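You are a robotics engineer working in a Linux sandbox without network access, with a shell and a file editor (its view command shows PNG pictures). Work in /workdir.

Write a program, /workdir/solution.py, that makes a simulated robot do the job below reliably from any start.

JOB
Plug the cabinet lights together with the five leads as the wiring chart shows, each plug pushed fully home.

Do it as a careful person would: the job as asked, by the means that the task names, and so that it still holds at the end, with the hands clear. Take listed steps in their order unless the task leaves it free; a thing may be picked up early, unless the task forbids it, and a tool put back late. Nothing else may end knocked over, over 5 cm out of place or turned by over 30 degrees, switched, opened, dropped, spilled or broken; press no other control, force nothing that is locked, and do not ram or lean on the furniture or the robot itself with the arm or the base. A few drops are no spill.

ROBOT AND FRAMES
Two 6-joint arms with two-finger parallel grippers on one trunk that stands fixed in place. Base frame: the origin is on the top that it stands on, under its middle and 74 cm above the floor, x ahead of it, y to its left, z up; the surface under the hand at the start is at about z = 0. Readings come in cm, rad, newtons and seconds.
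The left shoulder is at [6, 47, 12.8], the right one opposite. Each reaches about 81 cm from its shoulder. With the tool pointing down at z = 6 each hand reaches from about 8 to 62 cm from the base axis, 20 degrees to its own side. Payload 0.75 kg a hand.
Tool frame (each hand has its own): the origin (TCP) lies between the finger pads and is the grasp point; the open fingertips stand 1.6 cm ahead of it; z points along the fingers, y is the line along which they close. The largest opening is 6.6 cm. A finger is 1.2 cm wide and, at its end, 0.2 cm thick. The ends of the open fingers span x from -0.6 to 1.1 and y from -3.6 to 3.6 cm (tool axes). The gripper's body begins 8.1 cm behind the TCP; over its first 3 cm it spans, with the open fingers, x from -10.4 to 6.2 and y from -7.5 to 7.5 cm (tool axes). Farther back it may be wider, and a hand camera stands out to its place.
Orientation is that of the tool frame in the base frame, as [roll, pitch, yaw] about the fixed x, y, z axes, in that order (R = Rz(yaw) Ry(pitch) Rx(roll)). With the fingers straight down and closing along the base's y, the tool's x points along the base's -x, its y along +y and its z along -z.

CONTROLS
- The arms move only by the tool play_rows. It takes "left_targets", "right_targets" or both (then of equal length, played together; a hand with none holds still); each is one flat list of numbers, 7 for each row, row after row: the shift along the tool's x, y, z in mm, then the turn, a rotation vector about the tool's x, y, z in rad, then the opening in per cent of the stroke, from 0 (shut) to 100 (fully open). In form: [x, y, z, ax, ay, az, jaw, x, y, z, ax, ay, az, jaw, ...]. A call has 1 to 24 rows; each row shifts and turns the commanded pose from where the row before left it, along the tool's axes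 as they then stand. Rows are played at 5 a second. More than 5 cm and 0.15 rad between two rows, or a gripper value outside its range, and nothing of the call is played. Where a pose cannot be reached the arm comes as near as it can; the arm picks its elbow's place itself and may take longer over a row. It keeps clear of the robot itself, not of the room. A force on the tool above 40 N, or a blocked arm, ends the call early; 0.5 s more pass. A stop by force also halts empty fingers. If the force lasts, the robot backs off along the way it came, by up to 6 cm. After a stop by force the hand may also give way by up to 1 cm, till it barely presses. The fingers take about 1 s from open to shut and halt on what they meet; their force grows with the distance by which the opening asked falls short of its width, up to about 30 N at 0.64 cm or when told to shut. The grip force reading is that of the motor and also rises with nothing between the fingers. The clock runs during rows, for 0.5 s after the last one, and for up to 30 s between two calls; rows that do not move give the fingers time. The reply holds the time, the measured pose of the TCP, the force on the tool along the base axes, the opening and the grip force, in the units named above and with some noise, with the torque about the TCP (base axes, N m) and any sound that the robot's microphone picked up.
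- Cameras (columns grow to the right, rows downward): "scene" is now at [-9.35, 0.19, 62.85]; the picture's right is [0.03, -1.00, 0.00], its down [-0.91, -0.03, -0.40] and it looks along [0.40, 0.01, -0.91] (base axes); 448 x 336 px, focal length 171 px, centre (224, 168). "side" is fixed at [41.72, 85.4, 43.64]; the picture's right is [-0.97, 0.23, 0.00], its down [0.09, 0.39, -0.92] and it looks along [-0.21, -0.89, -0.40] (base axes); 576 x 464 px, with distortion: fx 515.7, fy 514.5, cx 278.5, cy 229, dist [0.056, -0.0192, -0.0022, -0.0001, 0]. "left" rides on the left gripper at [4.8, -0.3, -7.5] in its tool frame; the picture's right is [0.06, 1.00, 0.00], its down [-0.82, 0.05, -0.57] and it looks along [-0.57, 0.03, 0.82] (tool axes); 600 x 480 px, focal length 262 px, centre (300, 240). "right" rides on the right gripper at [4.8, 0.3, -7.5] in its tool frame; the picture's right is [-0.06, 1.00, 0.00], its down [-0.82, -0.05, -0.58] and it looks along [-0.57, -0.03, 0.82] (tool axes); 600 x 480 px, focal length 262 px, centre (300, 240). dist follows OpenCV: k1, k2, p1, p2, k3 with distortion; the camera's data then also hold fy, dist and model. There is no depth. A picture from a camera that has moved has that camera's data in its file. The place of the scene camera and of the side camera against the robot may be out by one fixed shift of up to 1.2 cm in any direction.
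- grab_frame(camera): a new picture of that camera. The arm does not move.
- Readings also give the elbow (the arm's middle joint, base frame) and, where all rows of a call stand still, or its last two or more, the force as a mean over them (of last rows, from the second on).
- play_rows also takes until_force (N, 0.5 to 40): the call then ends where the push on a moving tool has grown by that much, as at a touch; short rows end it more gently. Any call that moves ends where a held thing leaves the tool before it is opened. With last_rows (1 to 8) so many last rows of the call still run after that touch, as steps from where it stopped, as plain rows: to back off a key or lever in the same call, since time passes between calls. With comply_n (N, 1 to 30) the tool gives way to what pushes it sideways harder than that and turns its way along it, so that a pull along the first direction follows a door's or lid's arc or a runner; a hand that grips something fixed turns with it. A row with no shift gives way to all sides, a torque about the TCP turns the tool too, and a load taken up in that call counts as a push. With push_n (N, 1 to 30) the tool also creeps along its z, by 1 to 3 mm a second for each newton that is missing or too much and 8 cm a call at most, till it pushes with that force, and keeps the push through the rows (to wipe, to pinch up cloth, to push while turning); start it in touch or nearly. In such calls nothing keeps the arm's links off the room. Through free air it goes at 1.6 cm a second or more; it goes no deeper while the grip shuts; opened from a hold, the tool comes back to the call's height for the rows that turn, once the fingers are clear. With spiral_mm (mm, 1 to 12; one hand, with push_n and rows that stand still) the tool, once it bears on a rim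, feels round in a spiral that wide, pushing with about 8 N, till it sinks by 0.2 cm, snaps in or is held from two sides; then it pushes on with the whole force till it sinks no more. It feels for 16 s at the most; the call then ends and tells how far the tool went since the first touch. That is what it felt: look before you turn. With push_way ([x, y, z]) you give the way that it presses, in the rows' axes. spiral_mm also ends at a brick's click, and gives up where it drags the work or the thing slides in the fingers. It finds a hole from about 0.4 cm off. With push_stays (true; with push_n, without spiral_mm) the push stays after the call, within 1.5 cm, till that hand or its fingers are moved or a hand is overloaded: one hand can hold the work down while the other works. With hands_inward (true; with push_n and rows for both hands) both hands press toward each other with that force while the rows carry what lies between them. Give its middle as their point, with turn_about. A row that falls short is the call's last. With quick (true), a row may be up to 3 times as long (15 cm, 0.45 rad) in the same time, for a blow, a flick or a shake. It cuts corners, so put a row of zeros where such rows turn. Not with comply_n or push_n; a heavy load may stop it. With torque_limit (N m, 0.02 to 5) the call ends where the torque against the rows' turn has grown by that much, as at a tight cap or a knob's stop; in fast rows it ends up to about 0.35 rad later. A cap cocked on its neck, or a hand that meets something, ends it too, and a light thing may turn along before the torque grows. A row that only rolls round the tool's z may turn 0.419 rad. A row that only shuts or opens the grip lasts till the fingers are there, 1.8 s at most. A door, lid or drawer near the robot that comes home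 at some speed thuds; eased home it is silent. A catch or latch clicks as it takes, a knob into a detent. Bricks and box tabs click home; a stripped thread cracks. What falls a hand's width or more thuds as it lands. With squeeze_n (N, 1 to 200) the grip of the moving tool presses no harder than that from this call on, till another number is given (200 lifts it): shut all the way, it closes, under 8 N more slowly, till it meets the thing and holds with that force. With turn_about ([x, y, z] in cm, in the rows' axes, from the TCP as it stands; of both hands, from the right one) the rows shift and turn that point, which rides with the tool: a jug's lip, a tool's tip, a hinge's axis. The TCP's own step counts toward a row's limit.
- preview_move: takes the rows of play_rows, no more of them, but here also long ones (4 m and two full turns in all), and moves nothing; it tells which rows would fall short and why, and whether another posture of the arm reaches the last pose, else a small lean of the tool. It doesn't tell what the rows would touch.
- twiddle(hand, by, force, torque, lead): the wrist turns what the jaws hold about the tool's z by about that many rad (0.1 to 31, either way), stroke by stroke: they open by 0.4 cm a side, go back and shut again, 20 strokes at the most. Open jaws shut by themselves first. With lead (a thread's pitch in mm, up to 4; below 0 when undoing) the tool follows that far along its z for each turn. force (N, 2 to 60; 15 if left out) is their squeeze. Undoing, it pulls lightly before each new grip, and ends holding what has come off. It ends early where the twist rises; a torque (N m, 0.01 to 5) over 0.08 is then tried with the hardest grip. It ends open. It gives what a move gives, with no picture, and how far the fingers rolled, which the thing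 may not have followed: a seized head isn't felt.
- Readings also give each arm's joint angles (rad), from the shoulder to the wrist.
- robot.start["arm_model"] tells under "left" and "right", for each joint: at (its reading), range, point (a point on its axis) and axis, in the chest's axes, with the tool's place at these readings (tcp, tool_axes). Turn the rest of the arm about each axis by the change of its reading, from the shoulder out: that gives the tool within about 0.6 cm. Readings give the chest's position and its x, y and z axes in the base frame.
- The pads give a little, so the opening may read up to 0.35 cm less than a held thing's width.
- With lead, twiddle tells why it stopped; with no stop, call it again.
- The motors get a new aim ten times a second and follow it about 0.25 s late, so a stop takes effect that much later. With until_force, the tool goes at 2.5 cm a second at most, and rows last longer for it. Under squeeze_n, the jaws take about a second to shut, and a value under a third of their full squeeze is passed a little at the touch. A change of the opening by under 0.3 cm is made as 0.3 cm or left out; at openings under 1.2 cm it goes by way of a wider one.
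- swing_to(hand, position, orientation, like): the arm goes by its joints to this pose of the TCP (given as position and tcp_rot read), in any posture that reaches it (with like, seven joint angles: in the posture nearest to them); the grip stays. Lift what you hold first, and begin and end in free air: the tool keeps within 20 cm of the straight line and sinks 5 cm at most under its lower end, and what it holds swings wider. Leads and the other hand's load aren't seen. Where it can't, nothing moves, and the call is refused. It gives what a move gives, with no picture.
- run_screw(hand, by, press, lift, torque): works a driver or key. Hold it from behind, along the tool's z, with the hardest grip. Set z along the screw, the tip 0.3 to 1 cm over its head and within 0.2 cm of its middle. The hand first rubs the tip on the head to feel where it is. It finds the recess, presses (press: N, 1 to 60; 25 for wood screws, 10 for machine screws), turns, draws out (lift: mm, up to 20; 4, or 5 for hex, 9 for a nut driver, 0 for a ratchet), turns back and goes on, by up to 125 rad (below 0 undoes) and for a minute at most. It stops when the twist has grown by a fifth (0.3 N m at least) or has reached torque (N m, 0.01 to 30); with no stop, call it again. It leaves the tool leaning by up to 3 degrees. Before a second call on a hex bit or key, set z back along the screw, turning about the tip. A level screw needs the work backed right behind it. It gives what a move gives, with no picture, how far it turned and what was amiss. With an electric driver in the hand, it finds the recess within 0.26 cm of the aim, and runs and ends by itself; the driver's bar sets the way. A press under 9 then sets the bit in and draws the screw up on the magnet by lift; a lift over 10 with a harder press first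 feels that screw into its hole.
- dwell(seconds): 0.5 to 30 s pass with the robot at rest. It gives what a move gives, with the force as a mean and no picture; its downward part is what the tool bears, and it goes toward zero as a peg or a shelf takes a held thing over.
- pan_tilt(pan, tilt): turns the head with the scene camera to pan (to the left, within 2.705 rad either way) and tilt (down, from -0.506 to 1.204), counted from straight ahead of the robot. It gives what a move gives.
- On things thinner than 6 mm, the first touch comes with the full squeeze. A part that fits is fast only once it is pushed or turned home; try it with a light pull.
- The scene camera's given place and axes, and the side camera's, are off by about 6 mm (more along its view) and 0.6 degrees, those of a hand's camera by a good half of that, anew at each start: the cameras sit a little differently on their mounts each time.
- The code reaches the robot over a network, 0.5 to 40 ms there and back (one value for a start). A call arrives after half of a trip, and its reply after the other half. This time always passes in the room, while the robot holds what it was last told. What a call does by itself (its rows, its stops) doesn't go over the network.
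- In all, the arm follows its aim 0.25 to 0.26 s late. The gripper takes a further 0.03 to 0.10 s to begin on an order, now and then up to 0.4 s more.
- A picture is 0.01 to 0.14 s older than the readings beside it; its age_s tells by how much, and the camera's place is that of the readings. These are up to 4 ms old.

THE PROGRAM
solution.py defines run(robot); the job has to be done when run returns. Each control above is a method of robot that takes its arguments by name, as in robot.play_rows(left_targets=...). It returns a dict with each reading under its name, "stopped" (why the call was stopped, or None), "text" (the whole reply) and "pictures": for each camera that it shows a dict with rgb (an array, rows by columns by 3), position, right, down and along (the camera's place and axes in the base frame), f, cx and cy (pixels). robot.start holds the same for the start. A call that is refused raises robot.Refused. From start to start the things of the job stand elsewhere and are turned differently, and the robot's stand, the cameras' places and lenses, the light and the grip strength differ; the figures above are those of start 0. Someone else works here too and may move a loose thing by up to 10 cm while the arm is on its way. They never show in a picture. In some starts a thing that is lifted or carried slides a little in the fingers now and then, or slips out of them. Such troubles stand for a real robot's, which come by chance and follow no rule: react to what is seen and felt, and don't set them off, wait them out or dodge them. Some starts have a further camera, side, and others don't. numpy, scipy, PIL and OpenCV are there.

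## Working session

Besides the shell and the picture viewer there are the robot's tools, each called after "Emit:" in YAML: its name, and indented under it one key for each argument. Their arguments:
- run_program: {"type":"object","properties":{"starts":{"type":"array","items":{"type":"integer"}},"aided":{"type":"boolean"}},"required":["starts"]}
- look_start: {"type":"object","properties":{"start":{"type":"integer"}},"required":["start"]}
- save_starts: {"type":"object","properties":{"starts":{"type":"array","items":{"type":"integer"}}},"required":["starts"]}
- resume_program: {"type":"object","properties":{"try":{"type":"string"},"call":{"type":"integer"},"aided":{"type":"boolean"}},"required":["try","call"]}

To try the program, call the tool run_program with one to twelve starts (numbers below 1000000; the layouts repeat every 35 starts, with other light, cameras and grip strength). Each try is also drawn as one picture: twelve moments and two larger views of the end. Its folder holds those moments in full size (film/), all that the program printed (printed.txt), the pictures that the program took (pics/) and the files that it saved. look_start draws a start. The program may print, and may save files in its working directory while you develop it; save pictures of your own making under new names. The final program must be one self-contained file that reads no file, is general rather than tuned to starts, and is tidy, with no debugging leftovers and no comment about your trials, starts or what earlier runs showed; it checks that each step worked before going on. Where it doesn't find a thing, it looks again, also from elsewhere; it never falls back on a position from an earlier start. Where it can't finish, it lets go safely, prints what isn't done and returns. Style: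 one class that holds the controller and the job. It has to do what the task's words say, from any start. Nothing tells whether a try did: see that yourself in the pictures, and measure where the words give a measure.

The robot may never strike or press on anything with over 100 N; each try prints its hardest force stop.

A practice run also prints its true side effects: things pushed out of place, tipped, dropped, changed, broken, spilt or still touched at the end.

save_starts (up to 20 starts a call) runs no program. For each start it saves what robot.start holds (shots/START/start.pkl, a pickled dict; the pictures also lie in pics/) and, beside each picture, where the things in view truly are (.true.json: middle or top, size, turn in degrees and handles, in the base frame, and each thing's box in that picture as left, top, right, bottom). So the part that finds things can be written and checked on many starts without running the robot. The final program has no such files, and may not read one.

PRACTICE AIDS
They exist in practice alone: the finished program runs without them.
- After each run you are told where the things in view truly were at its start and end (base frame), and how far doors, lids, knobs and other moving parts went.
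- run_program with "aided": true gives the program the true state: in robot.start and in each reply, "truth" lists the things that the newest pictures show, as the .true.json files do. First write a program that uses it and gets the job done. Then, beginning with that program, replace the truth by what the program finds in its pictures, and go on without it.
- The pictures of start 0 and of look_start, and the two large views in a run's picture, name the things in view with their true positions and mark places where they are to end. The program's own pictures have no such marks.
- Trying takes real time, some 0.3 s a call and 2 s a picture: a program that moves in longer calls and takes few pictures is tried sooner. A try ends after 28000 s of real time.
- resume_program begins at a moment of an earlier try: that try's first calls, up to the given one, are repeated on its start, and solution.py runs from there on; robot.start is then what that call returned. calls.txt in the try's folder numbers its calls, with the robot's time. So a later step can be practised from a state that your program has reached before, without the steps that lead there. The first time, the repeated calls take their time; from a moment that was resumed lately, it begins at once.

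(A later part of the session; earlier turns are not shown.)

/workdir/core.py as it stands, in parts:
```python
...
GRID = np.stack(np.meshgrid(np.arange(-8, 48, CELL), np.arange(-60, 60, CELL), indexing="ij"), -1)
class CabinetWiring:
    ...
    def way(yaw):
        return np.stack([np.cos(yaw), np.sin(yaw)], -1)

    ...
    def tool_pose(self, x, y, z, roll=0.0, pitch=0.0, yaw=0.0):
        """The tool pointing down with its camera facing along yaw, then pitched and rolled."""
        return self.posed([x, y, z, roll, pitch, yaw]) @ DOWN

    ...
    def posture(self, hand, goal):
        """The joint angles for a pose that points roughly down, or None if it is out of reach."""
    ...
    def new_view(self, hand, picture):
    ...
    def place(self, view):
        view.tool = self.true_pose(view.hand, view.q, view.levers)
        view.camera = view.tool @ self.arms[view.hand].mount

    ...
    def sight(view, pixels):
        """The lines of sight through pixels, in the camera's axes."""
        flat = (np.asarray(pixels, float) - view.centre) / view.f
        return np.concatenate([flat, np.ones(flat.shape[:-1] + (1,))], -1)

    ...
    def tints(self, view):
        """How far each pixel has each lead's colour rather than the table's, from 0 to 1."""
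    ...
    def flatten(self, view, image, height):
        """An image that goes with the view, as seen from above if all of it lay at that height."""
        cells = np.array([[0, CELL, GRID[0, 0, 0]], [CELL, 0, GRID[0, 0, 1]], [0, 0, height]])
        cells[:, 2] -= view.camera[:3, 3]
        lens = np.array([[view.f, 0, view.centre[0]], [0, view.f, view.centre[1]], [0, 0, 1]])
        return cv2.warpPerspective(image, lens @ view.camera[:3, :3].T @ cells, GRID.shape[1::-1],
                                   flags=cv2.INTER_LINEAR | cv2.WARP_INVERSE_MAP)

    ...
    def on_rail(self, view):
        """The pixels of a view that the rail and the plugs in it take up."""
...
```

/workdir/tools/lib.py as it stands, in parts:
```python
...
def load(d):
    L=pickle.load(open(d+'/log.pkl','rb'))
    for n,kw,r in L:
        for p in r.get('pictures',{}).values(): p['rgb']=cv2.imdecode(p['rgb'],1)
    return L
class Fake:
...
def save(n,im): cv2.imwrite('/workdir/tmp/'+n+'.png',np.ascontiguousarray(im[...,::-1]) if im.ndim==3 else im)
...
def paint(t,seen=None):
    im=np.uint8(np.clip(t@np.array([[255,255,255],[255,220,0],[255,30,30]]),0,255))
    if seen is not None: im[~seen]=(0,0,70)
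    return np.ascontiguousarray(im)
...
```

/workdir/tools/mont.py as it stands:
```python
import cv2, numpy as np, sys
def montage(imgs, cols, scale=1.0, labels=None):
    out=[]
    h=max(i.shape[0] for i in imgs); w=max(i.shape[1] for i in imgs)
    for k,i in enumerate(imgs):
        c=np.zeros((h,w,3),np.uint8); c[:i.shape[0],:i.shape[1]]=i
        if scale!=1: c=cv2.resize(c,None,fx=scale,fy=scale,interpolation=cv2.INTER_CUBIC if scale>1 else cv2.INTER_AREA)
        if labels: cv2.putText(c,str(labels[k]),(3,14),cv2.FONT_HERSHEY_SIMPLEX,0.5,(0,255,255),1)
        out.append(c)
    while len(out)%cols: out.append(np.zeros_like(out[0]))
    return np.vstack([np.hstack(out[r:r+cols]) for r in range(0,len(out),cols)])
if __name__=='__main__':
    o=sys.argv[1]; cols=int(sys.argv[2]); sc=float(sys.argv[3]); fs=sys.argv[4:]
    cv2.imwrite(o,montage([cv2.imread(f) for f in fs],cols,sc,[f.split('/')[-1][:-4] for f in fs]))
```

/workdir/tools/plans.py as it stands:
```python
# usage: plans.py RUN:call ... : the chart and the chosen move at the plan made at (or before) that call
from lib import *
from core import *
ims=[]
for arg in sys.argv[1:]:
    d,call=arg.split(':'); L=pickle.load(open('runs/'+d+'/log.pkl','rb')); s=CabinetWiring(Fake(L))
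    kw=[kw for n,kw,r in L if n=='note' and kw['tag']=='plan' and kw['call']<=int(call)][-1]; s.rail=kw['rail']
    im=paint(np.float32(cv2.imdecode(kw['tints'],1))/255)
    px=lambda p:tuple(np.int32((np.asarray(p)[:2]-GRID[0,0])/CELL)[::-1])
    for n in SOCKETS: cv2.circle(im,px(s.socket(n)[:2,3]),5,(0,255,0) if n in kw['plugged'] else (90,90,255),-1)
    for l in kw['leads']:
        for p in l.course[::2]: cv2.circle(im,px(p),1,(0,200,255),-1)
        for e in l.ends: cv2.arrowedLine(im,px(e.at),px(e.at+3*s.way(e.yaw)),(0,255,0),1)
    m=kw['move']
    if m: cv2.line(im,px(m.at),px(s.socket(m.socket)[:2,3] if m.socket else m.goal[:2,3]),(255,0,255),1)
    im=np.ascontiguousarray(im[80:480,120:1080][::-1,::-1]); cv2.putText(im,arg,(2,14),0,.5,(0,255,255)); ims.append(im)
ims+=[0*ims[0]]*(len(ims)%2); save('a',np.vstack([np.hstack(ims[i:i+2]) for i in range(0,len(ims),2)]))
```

View /workdir/tmp/b.png

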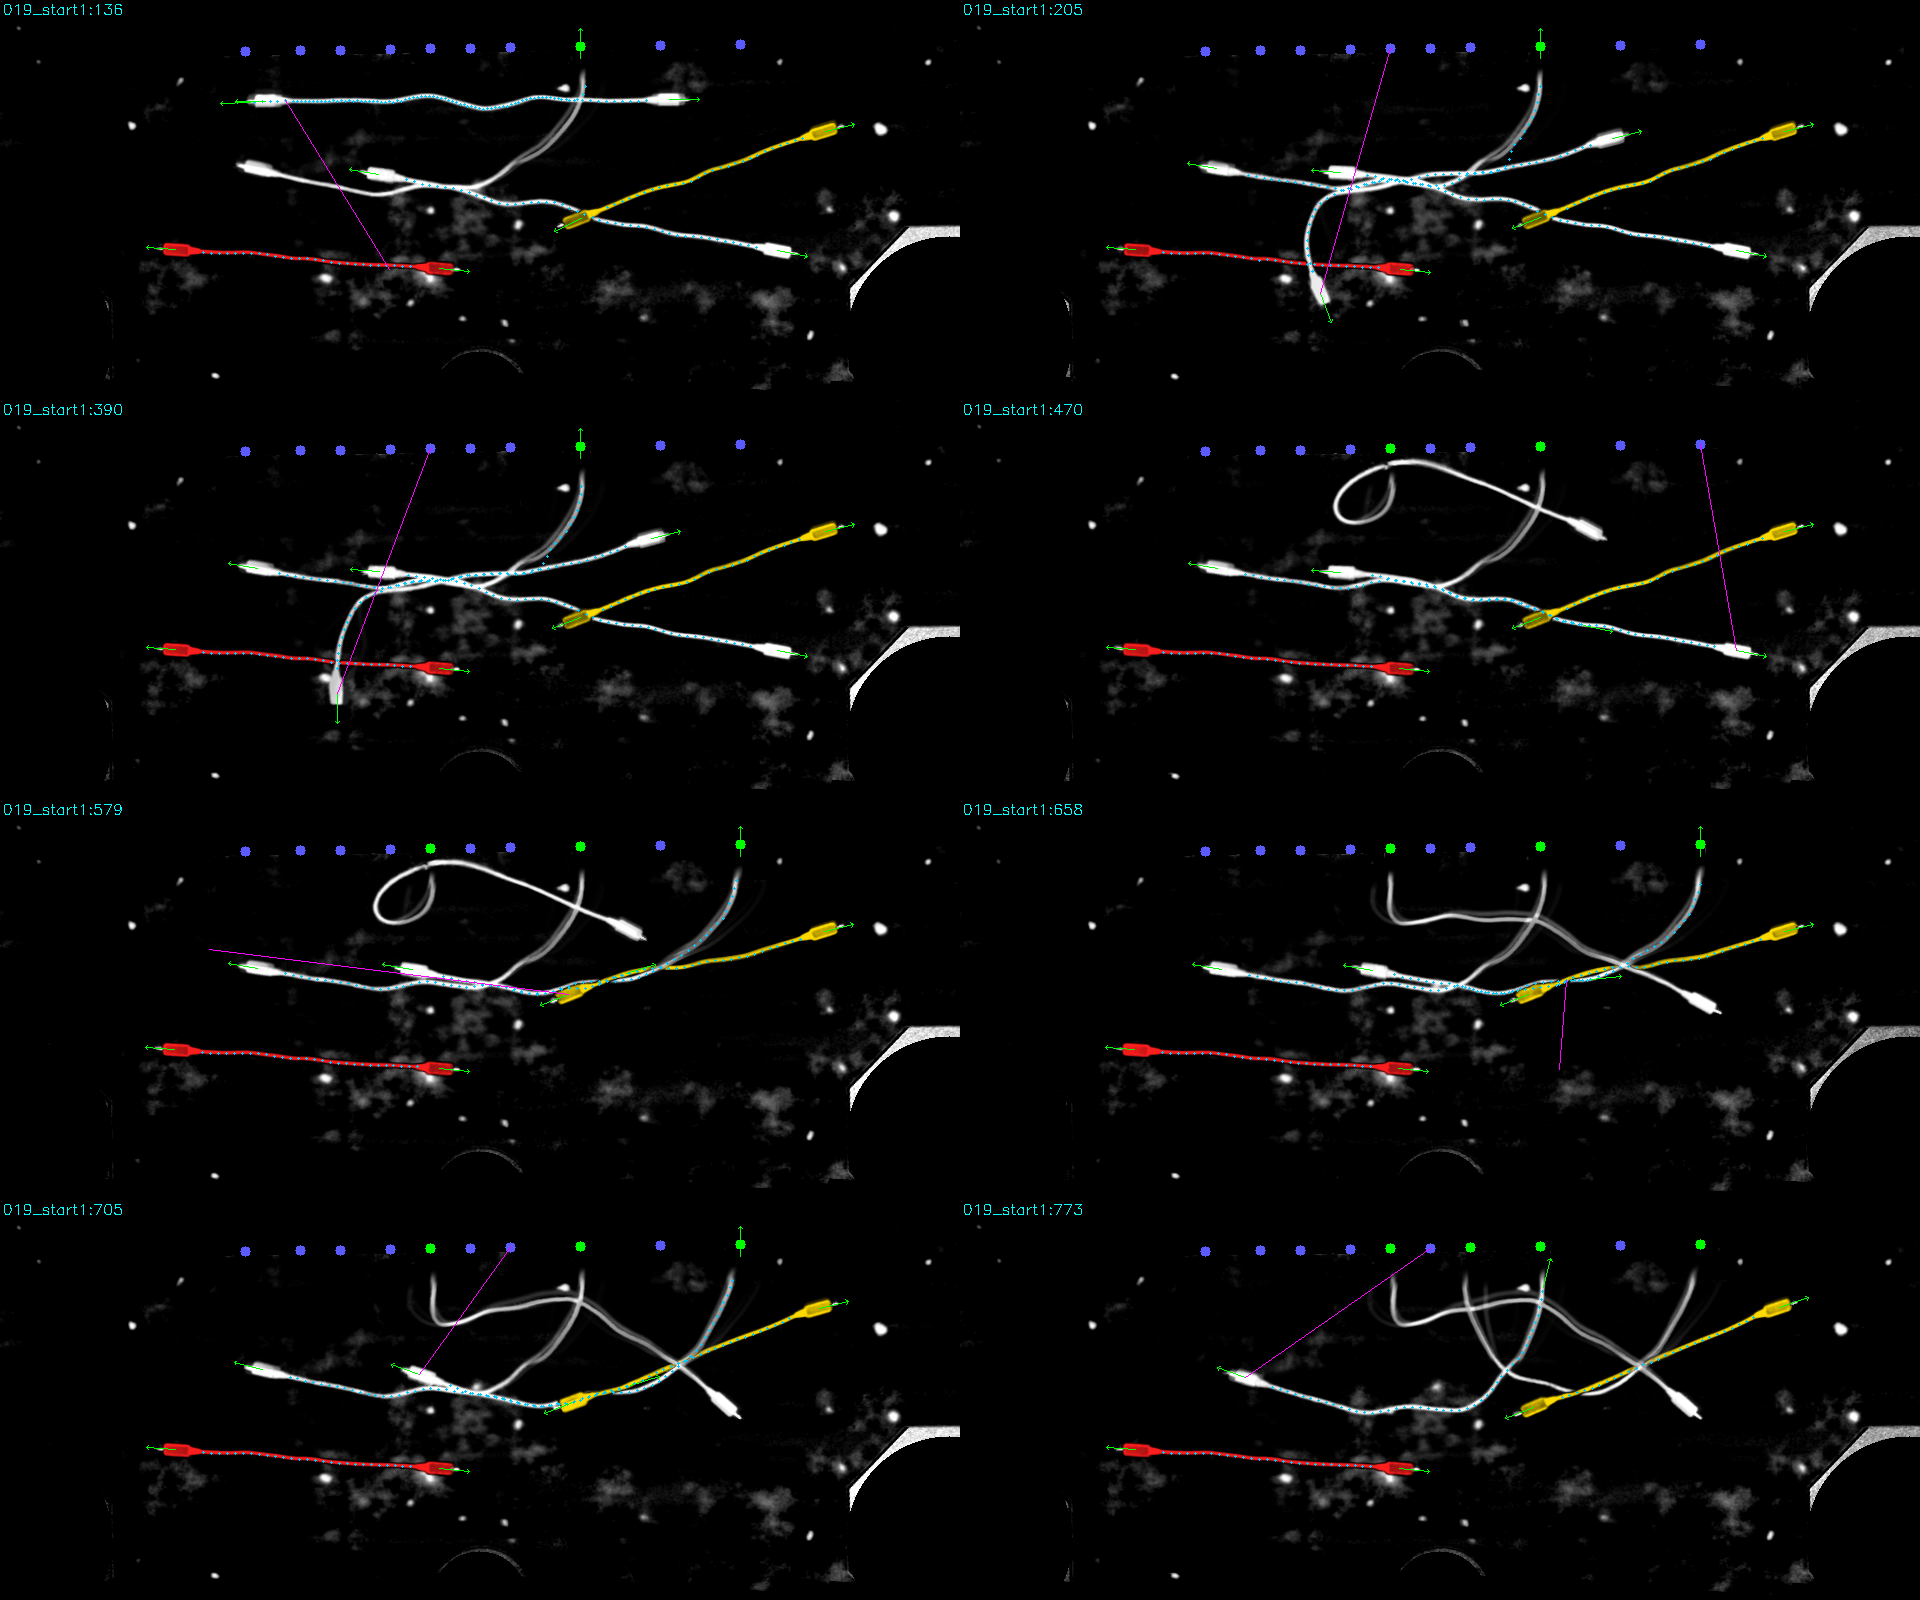

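View /workdir/tmp/a.png

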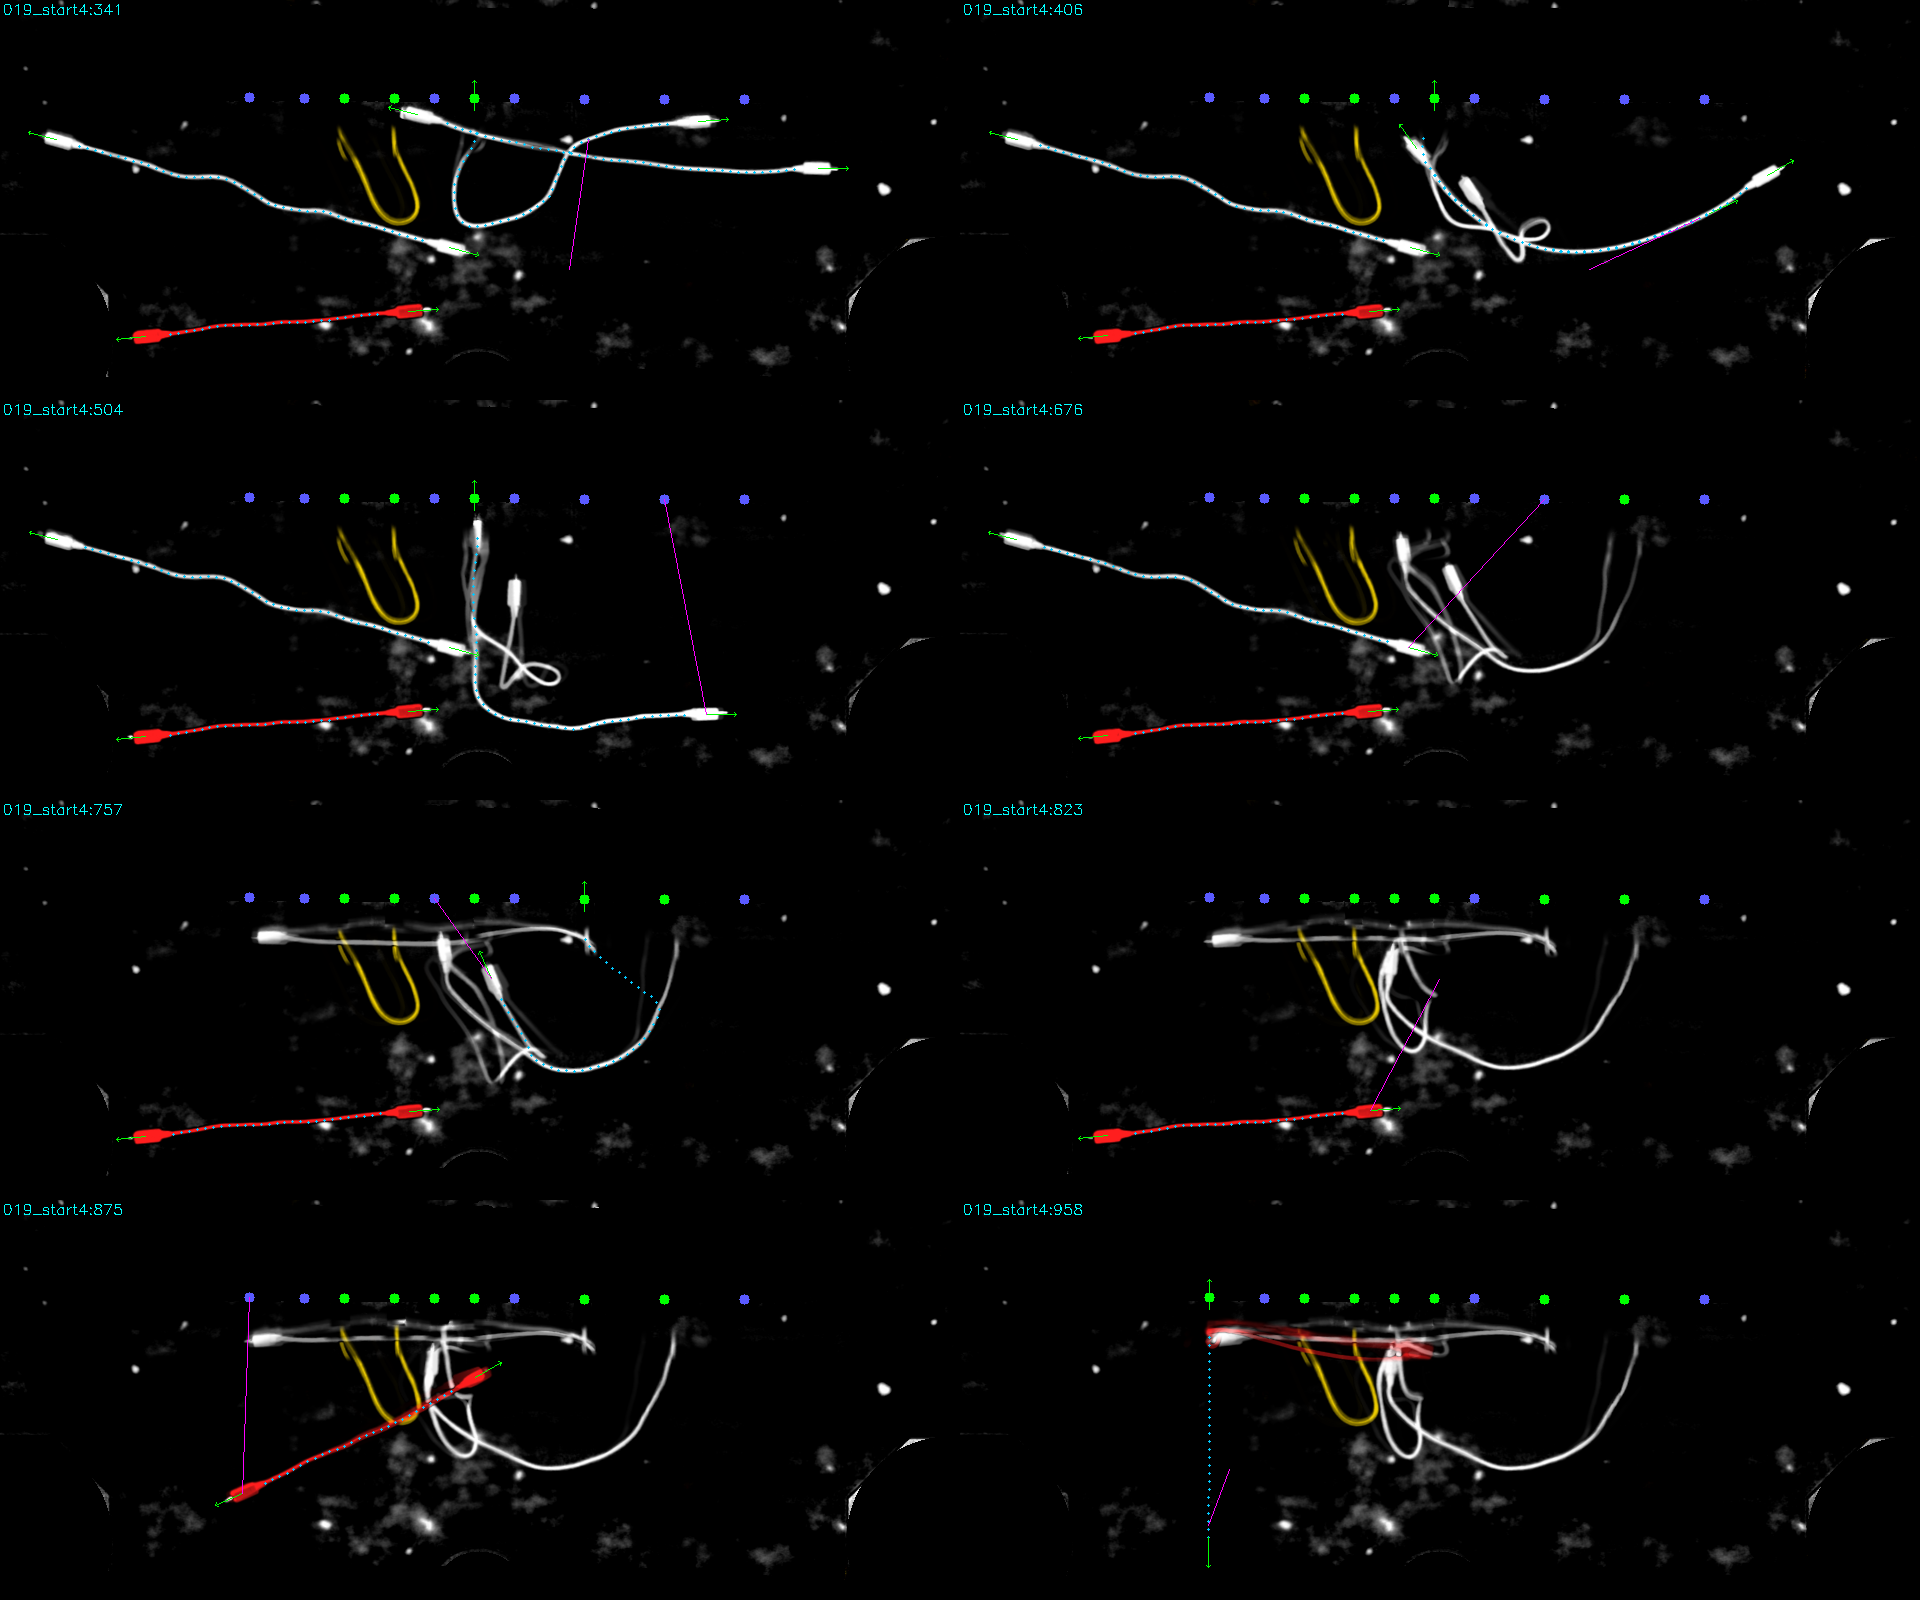

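```bash
cd /workdir
./py tools/plans.py 019_start9:728 019_start9:1160 019_start8:1068 019_start5:270 019_start2:559 019_start2:898
cat > tmp/f1.py <<'EOF'
from lib import *
from core import *
L=pickle.load(open('runs/019_start0/log.pkl','rb')); s=CabinetWiring(Fake(L))
print(s.arms['left'].limits.T)
for pitch in (0,0.5,1.0):
  print('pitch',pitch)
  for r in (20,25,30,35,40,45,50,55,60):
    ok=[]
    for z in range(8,70,2):
        b=-1.1; p=np.array([6,47])+r*s.way(b)
        q=s.posture('left',s.tool_pose(*p,z,0,-pitch,b))
        if q is not None: ok.append(z)
    print(r,ok[:1],ok[-1:],end=' | ')
  print()
EOF
./py tmp/f1.py
```

```text
[[-3.05 -1.82  0.03 -3.05 -1.83 -3.05]
 [ 3.05  1.22  3.11  3.05  2.2   3.05]]
pitch 0
20 [8] [38] | 25 [8] [40] | 30 [8] [38] | 35 [8] [38] | 40 [8] [36] | 45 [8] [30] | 50 [8] [24] | 55 [8] [14] | 60 [] [] | 
pitch 0.5
20 [16] [52] | 25 [12] [52] | 30 [8] [50] | 35 [8] [48] | 40 [8] [46] | 45 [8] [42] | 50 [8] [38] | 55 [8] [32] | 60 [8] [26] | 
pitch 1.0
20 [24] [60] | 25 [24] [60] | 30 [20] [60] | 35 [16] [58] | 40 [8] [56] | 45 [8] [54] | 50 [8] [50] | 55 [8] [46] | 60 [8] [42] | 
```

View /workdir/tmp/a.png

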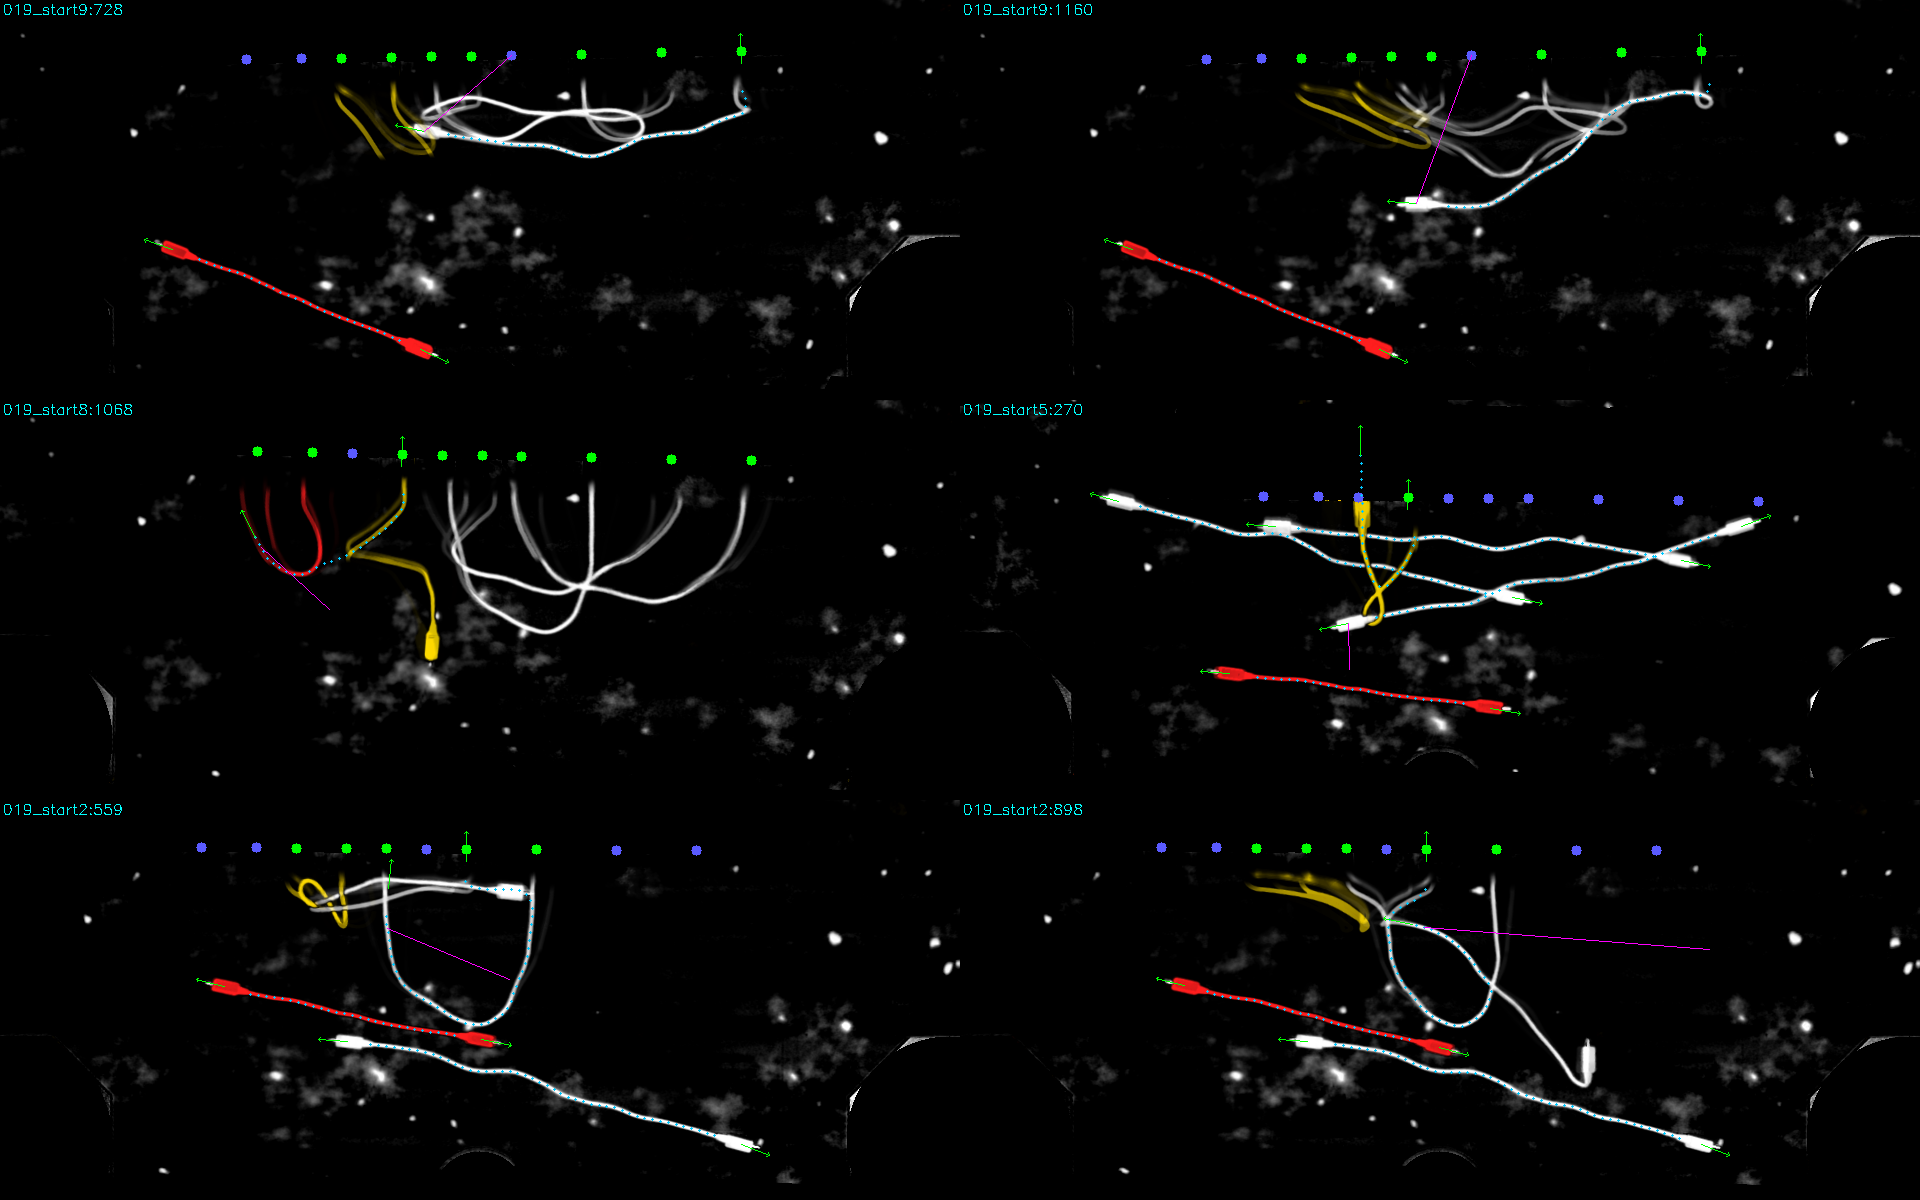

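```bash
cd /workdir && cp -r src tmp/src_019 && cat tmp/d1.py && cat > tools/surveys.py <<'EOF'
# cache of the surveys of a run: for each plan its views, state and the truth
from lib import *
from core import *
import os
def surveys(d):
    L=pickle.load(open('/workdir/runs/'+d+'/log.pkl','rb')); s=CabinetWiring(Fake(L)); pics=[]; out=[]; c=0
    for n,kw,r in L[1:]:
        if n!='note': c+=1
        if 'left_position' in r: s.state=r
        if n=='grab_frame': pics.append((kw['camera'],r['pictures'][kw['camera']],s.state,r.get('truth',[])))
        if n=='note' and kw['tag']=='plan':
            high=[p for p in pics if p[2][p[0]+'_position'][2]>15][-12:]
            out.append(Item(run=d,call=kw['call'],kw=kw,pics=high,start=L[0][2])); pics=[]
    return out
def setup(S):
    s=CabinetWiring(Fake([(0,0,S.start)])); s.arms=pickle.loads(S.kw['arms']); s.rail=S.kw['rail']; s.plugged=set(S.kw['plugged']); V=[]; truth={}
    for h,p,state,tr in S.pics:
        s.state=state; V.append(s.new_view(h,dict(p,rgb=cv2.imdecode(p['rgb'],1))))
        for t in tr:
            if 'plug' in t['name']: truth[t['name'],tuple(np.round(t['centre'],0))]=t
    return s,V,list(truth.values())
_c={}
def get(arg):
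    d,call=arg.split(':')
    if d not in _c: _c.clear(); _c[d]=surveys(d)
    return [S for S in _c[d] if S.call<=int(call)][-1]
def top(im): return np.ascontiguousarray(im[80:480,120:1080][::-1,::-1])
def sheet(ims,name='a',cols=2):
    ims=ims+[0*ims[0]]*(-len(ims)%cols); save(name,np.vstack([np.hstack(ims[i:i+cols]) for i in range(0,len(ims),cols)]))
EOF
cat > tmp/f2.py <<'EOF'
from surveys import *
LEVELS=np.arange(0.3,6.4,0.4)
def chart3(s,views,k=2,floor=0.1,w0=0.1):
    images=[]
    for view in views:
        shown=np.pad(s.arms[view.hand].free&~s.on_rail(view),1)
        inside=np.minimum(cv2.distanceTransform(np.uint8(shown),cv2.DIST_L2,3)[1:-1,1:-1]/6,1)
        rays=s.sight(view,np.indices(view.rgb.shape[1::-1]).T)@view.camera[:3,:3].T
        steep=np.float32(-rays[...,2]/np.linalg.norm(rays,axis=2))
        weight=inside**2*np.maximum(steep-0.45,0)**k
        images.append(np.dstack([np.log(floor+(1-floor)*s.tints(view))*weight[...,None],weight]))
    best=np.zeros(GRID.shape[:2]+(3,),np.float32); hs=best.copy()
    for h in LEVELS:
        tot=sum(s.flatten(v,im,h) for v,im in zip(views,images))
        prior=w0*0.3**k*min((h-0.3)/1,1)+1e-6
        a=(np.exp((tot[...,:3]+prior*np.log(floor))/(tot[...,3:]+prior))-floor)/(1-floor)
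        hs[a>best]=h; best=np.maximum(best,a)
    return best,hs
if __name__=='__main__':
  ims=[]
  for arg in sys.argv[1:]:
    s,V,T=setup(get(arg)); t0=time.time(); t,hs=chart3(s,V); print(time.time()-t0,len(V))
    hh=np.take_along_axis(hs,t.argmax(2)[...,None],2)[...,0]
    col=cv2.applyColorMap(np.uint8(hh/6.4*255),cv2.COLORMAP_TURBO)[...,::-1]*(t.max(2)>.4)[...,None]
    ims+=[top(paint(t)),top(np.uint8(col))]
  sheet(ims)
EOF
./py tmp/f2.py 019_start1:390 019_start4:757 019_start8:1068 019_start9:728
```

```text
from lib import *
from core import *
def at_plan(d,call):
    L=pickle.load(open('runs/'+d+'/log.pkl','rb')); s=CabinetWiring(Fake(L))
    kw=[kw for n,kw,r in L if n=='note' and kw['tag']=='plan' and kw['call']==call][0]
    s.arms=pickle.loads(kw['arms']); s.rail=kw['rail']; s.plugged=kw['plugged']; s.leads=kw['leads']; s.setbacks=kw['setbacks']
    return s,np.float32(cv2.imdecode(kw['tints'],1))/255,kw
if __name__=='__main__':
    s,t,kw=at_plan('015_start7',882)
    print(s.plugged)
    sockets={(h,n):s.best_roll(h,n) for h in HANDS for n in SOCKETS if n not in s.plugged}; print(sockets)
    for l in s.leads:
        print(l.colour,[(e.at,e.socket) for e in l.ends],s.open_sockets(l))
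        for m in s.insertions(t,l,sockets): print('  ',m.cost,m.hand,m.socket,m.lean)
2.057521343231201 12
2.1944308280944824 12
1.7610878944396973 12
1.964909315109253 12
```

View /workdir/tmp/a.png

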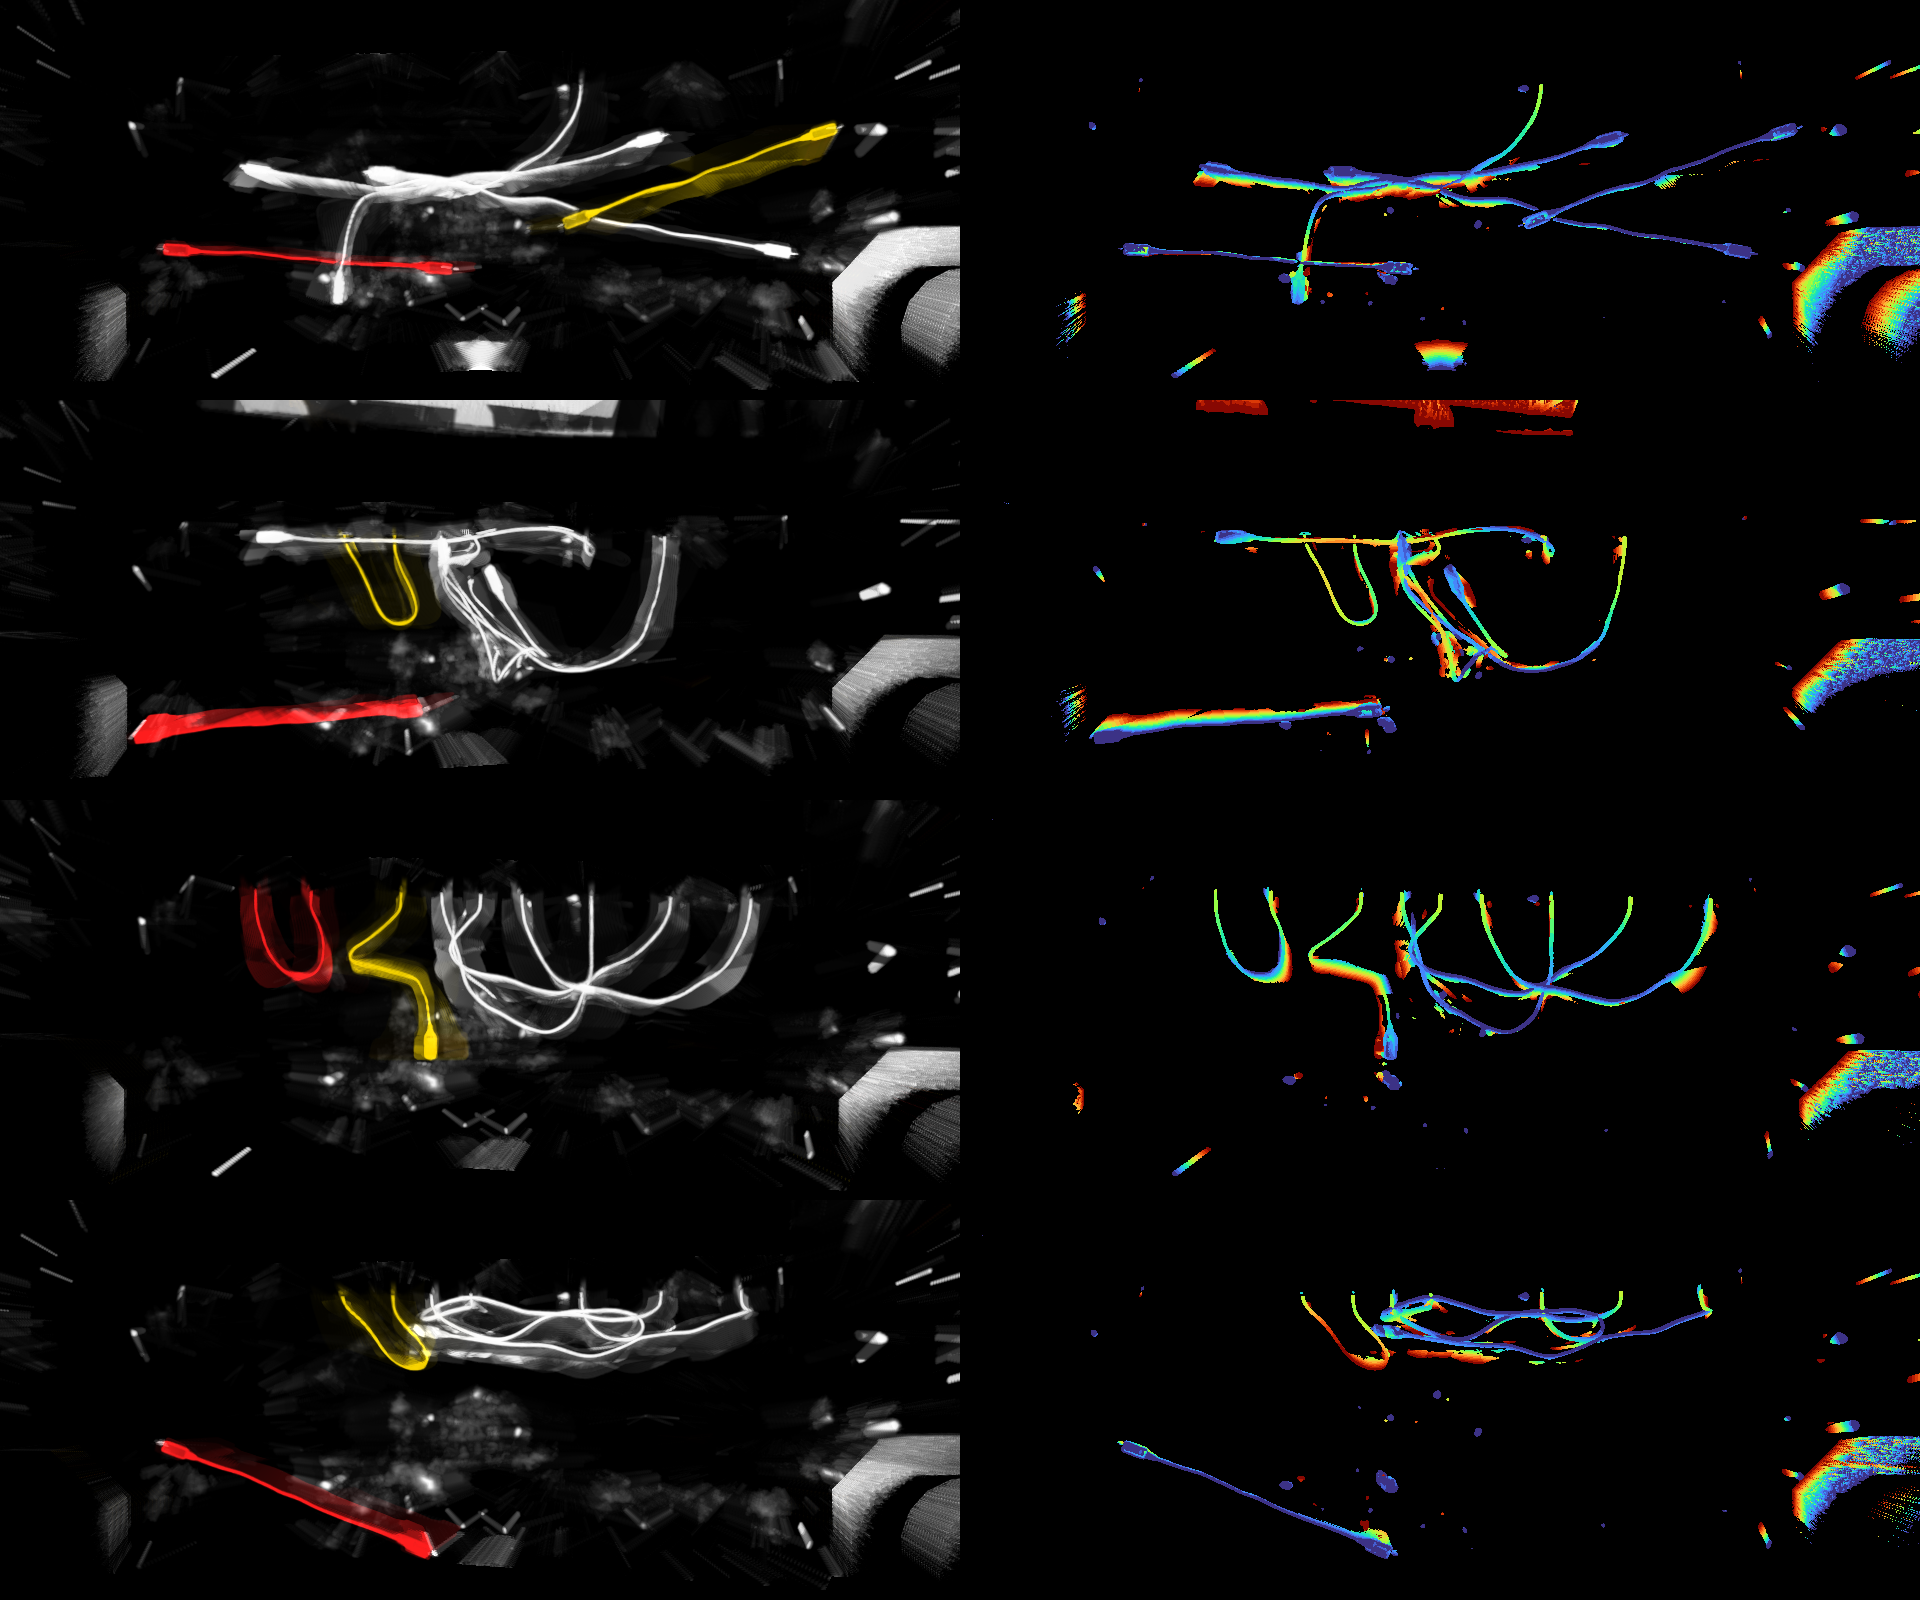

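```bash
cd /workdir && cat tmp/d9.py | head -40; cat > tmp/f3.py <<'EOF'
from surveys import *
S=get('019_start4:757')
for h,p,st,tr in S.pics[:3]+S.pics[-2:]: print(h,[(t['name'][:7],np.int32(t['centre']).tolist()) for t in tr])
print(S.pics[0][3][1])
EOF
./py tmp/f3.py; du -sh runs/019_start1 runs; df -h /workdir | tail -1
```

```text
from lib import *
from core import *
def filled(s,views,name):
    colour=next(c for c,*n in CHART if name in n)
    top=s.apply(s.seated(name),list(product(np.linspace(-1,1,6),(-.3,0,.3),(HALF,))))
    out=[]
    for v in views:
        px=s.project(v,top).T[::-1]
        if np.linalg.norm(v.camera[:3,3]-top[0])<38 and ndimage.map_coordinates(s.arms[v.hand].free,px,order=0).all():
            if not hasattr(v,'t'): v.t=s.tints(v)
            out.append(ndimage.map_coordinates(v.t[...,COLOURS.index(colour)],px,order=1).mean())
    return out
A=[];B=[]
for d in sorted(glob.glob('runs/015*')):
    L=pickle.load(open(d+'/log.pkl','rb')); s=CabinetWiring(Fake(L)); G=[]
    for n,kw,r in L[1:]:
        if 'left_position' in r: s.state=r
        if n=='grab_frame': G.append((kw['camera'],r['pictures'][kw['camera']],s.state,r.get('truth',[])))
        if n=='note' and kw['tag']=='plan':
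            s.arms=pickle.loads(kw['arms']); s.rail=kw['rail']; m=kw['move']
            T={}
            for g in G[-12:]:
                lead=None
                for t in g[3]:
                    if t['name'].endswith('lead'): lead=t; key=(t['name'],tuple(t['centre'])); 
                    elif 'plug' in t['name'] and lead is not None: T.setdefault(key,set()).add(tuple(t['centre']))
            for l in kw['leads']:
                if l.colour=='white' and len(l.ends)==2:
                    ok=any(all(any(np.linalg.norm(np.array(p[:2])-e.at)<1.6 for p in P) for e in l.ends) for P in T.values())
                    if not ok: print(d[-1],kw['call'],'pair?',[(e.at,e.socket) for e in l.ends],'%.0f'%l.doubt)
            if kw['call']<60: continue
            V=[]
            for h,p,st,_ in G[-12:]: s.state=st; V.append(s.new_view(h,dict(p,rgb=cv2.imdecode(p['rgb'],1))))
            for name in SOCKETS:
                f=filled(s,V,name); (A if name in kw['plugged'] else B).append((np.median(f) if f else -1,len(f),d[-1],kw['call'],name,np.round(f,2)))
A.sort(key=lambda x:x[0]); B.sort(key=lambda x:-x[0]); print(len(A),len(B),'min views',min(a[1] for a in A+B))
for a in A[:6]: print('in ',a[2:])
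for a in B[:8]: print('out',a[2:])
right [('red lea', [7, 20, 0]), ('red plu', [6, 33, 0]), ('red plu', [8, 7, 0]), ('yellow ', [21, 9, 3]), ('yellow ', [28, 13, 3]), ('yellow ', [28, 8, 3]), ('white l', [17, -9, 1]), ('white p', [24, 3, 0]), ('white p', [28, -18, 3]), ('white l', [25, 1, 2]), ('white p', [26, 20, 1]), ('white p', [28, -10, 3]), ('white l', [17, -1, 2]), ('white p', [28, 0, 3]), ('white p', [21, -1, 0]), ('wiring ', [52, 5, 13])]
right [('red lea', [7, 20, 0]), ('red plu', [6, 33, 0]), ('red plu', [8, 7, 0]), ('yellow ', [21, 9, 3]), ('yellow ', [28, 13, 3]), ('yellow ', [28, 8, 3]), ('white l', [17, -9, 1]), ('white p', [24, 3, 0]), ('white p', [28, -18, 3]), ('white l', [25, 1, 2]), ('white p', [26, 20, 1]), ('white p', [28, -10, 3]), ('white l', [17, -1, 2]), ('white p', [28, 0, 3]), ('white p', [21, -1, 0]), ('wiring ', [52, 5, 13])]
right [('red lea', [7, 20, 0]), ('red plu', [6, 33, 0]), ('red plu', [8, 7, 0]), ('yellow ', [21, 9, 3]), ('yellow ', [28, 13, 3]), ('yellow ', [28, 8, 3]), ('white l', [17, -9, 1]), ('white p', [24, 3, 0]), ('white p', [28, -18, 3]), ('white l', [25, 1, 2]), ('white p', [26, 20, 1]), ('white p', [28, -10, 3]), ('white l', [17, -1, 2]), ('white p', [28, 0, 3]), ('white p', [21, -1, 0]), ('wiring ', [52, 5, 13])]
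left [('red lea', [7, 20, 0]), ('red plu', [6, 33, 0]), ('red plu', [8, 7, 0]), ('yellow ', [21, 9, 3]), ('yellow ', [28, 13, 3]), ('yellow ', [28, 8, 3]), ('white l', [17, -9, 1]), ('white p', [24, 3, 0]), ('white p', [28, -18, 3]), ('white l', [25, 1, 2]), ('white p', [26, 20, 1]), ('white p', [28, -10, 3]), ('white l', [17, -1, 2]), ('white p', [28, 0, 3]), ('white p', [21, -1, 0]), ('wiring ', [52, 5, 13])]
left [('red lea', [7, 20, 0]), ('red plu', [6, 33, 0]), ('red plu', [8, 7, 0]), ('yellow ', [21, 9, 3]), ('yellow ', [28, 13, 3]), ('yellow ', [28, 8, 3]), ('white l', [17, -9, 1]), ('white p', [24, 3, 0]), ('white p', [28, -18, 3]), ('white l', [25, 1, 2]), ('white p', [26, 20, 1]), ('white p', [28, -10, 3]), ('white l', [17, -1, 2]), ('white p', [28, 0, 3]), ('white p', [21, -1, 0]), ('wiring ', [52, 5, 13])]
{'name': 'red plug', 'centre': [6.1, 33.0, 0.6], 'size': [1.2, 1.2, 4.6], 'yaw': -73.0, 'tilt': 90, 'foot_top_z': [0.0, 1.2]}
307M	runs/019_start1
6.5G	runs
/dev/vda        252G  8.6G   73G  11% /
```

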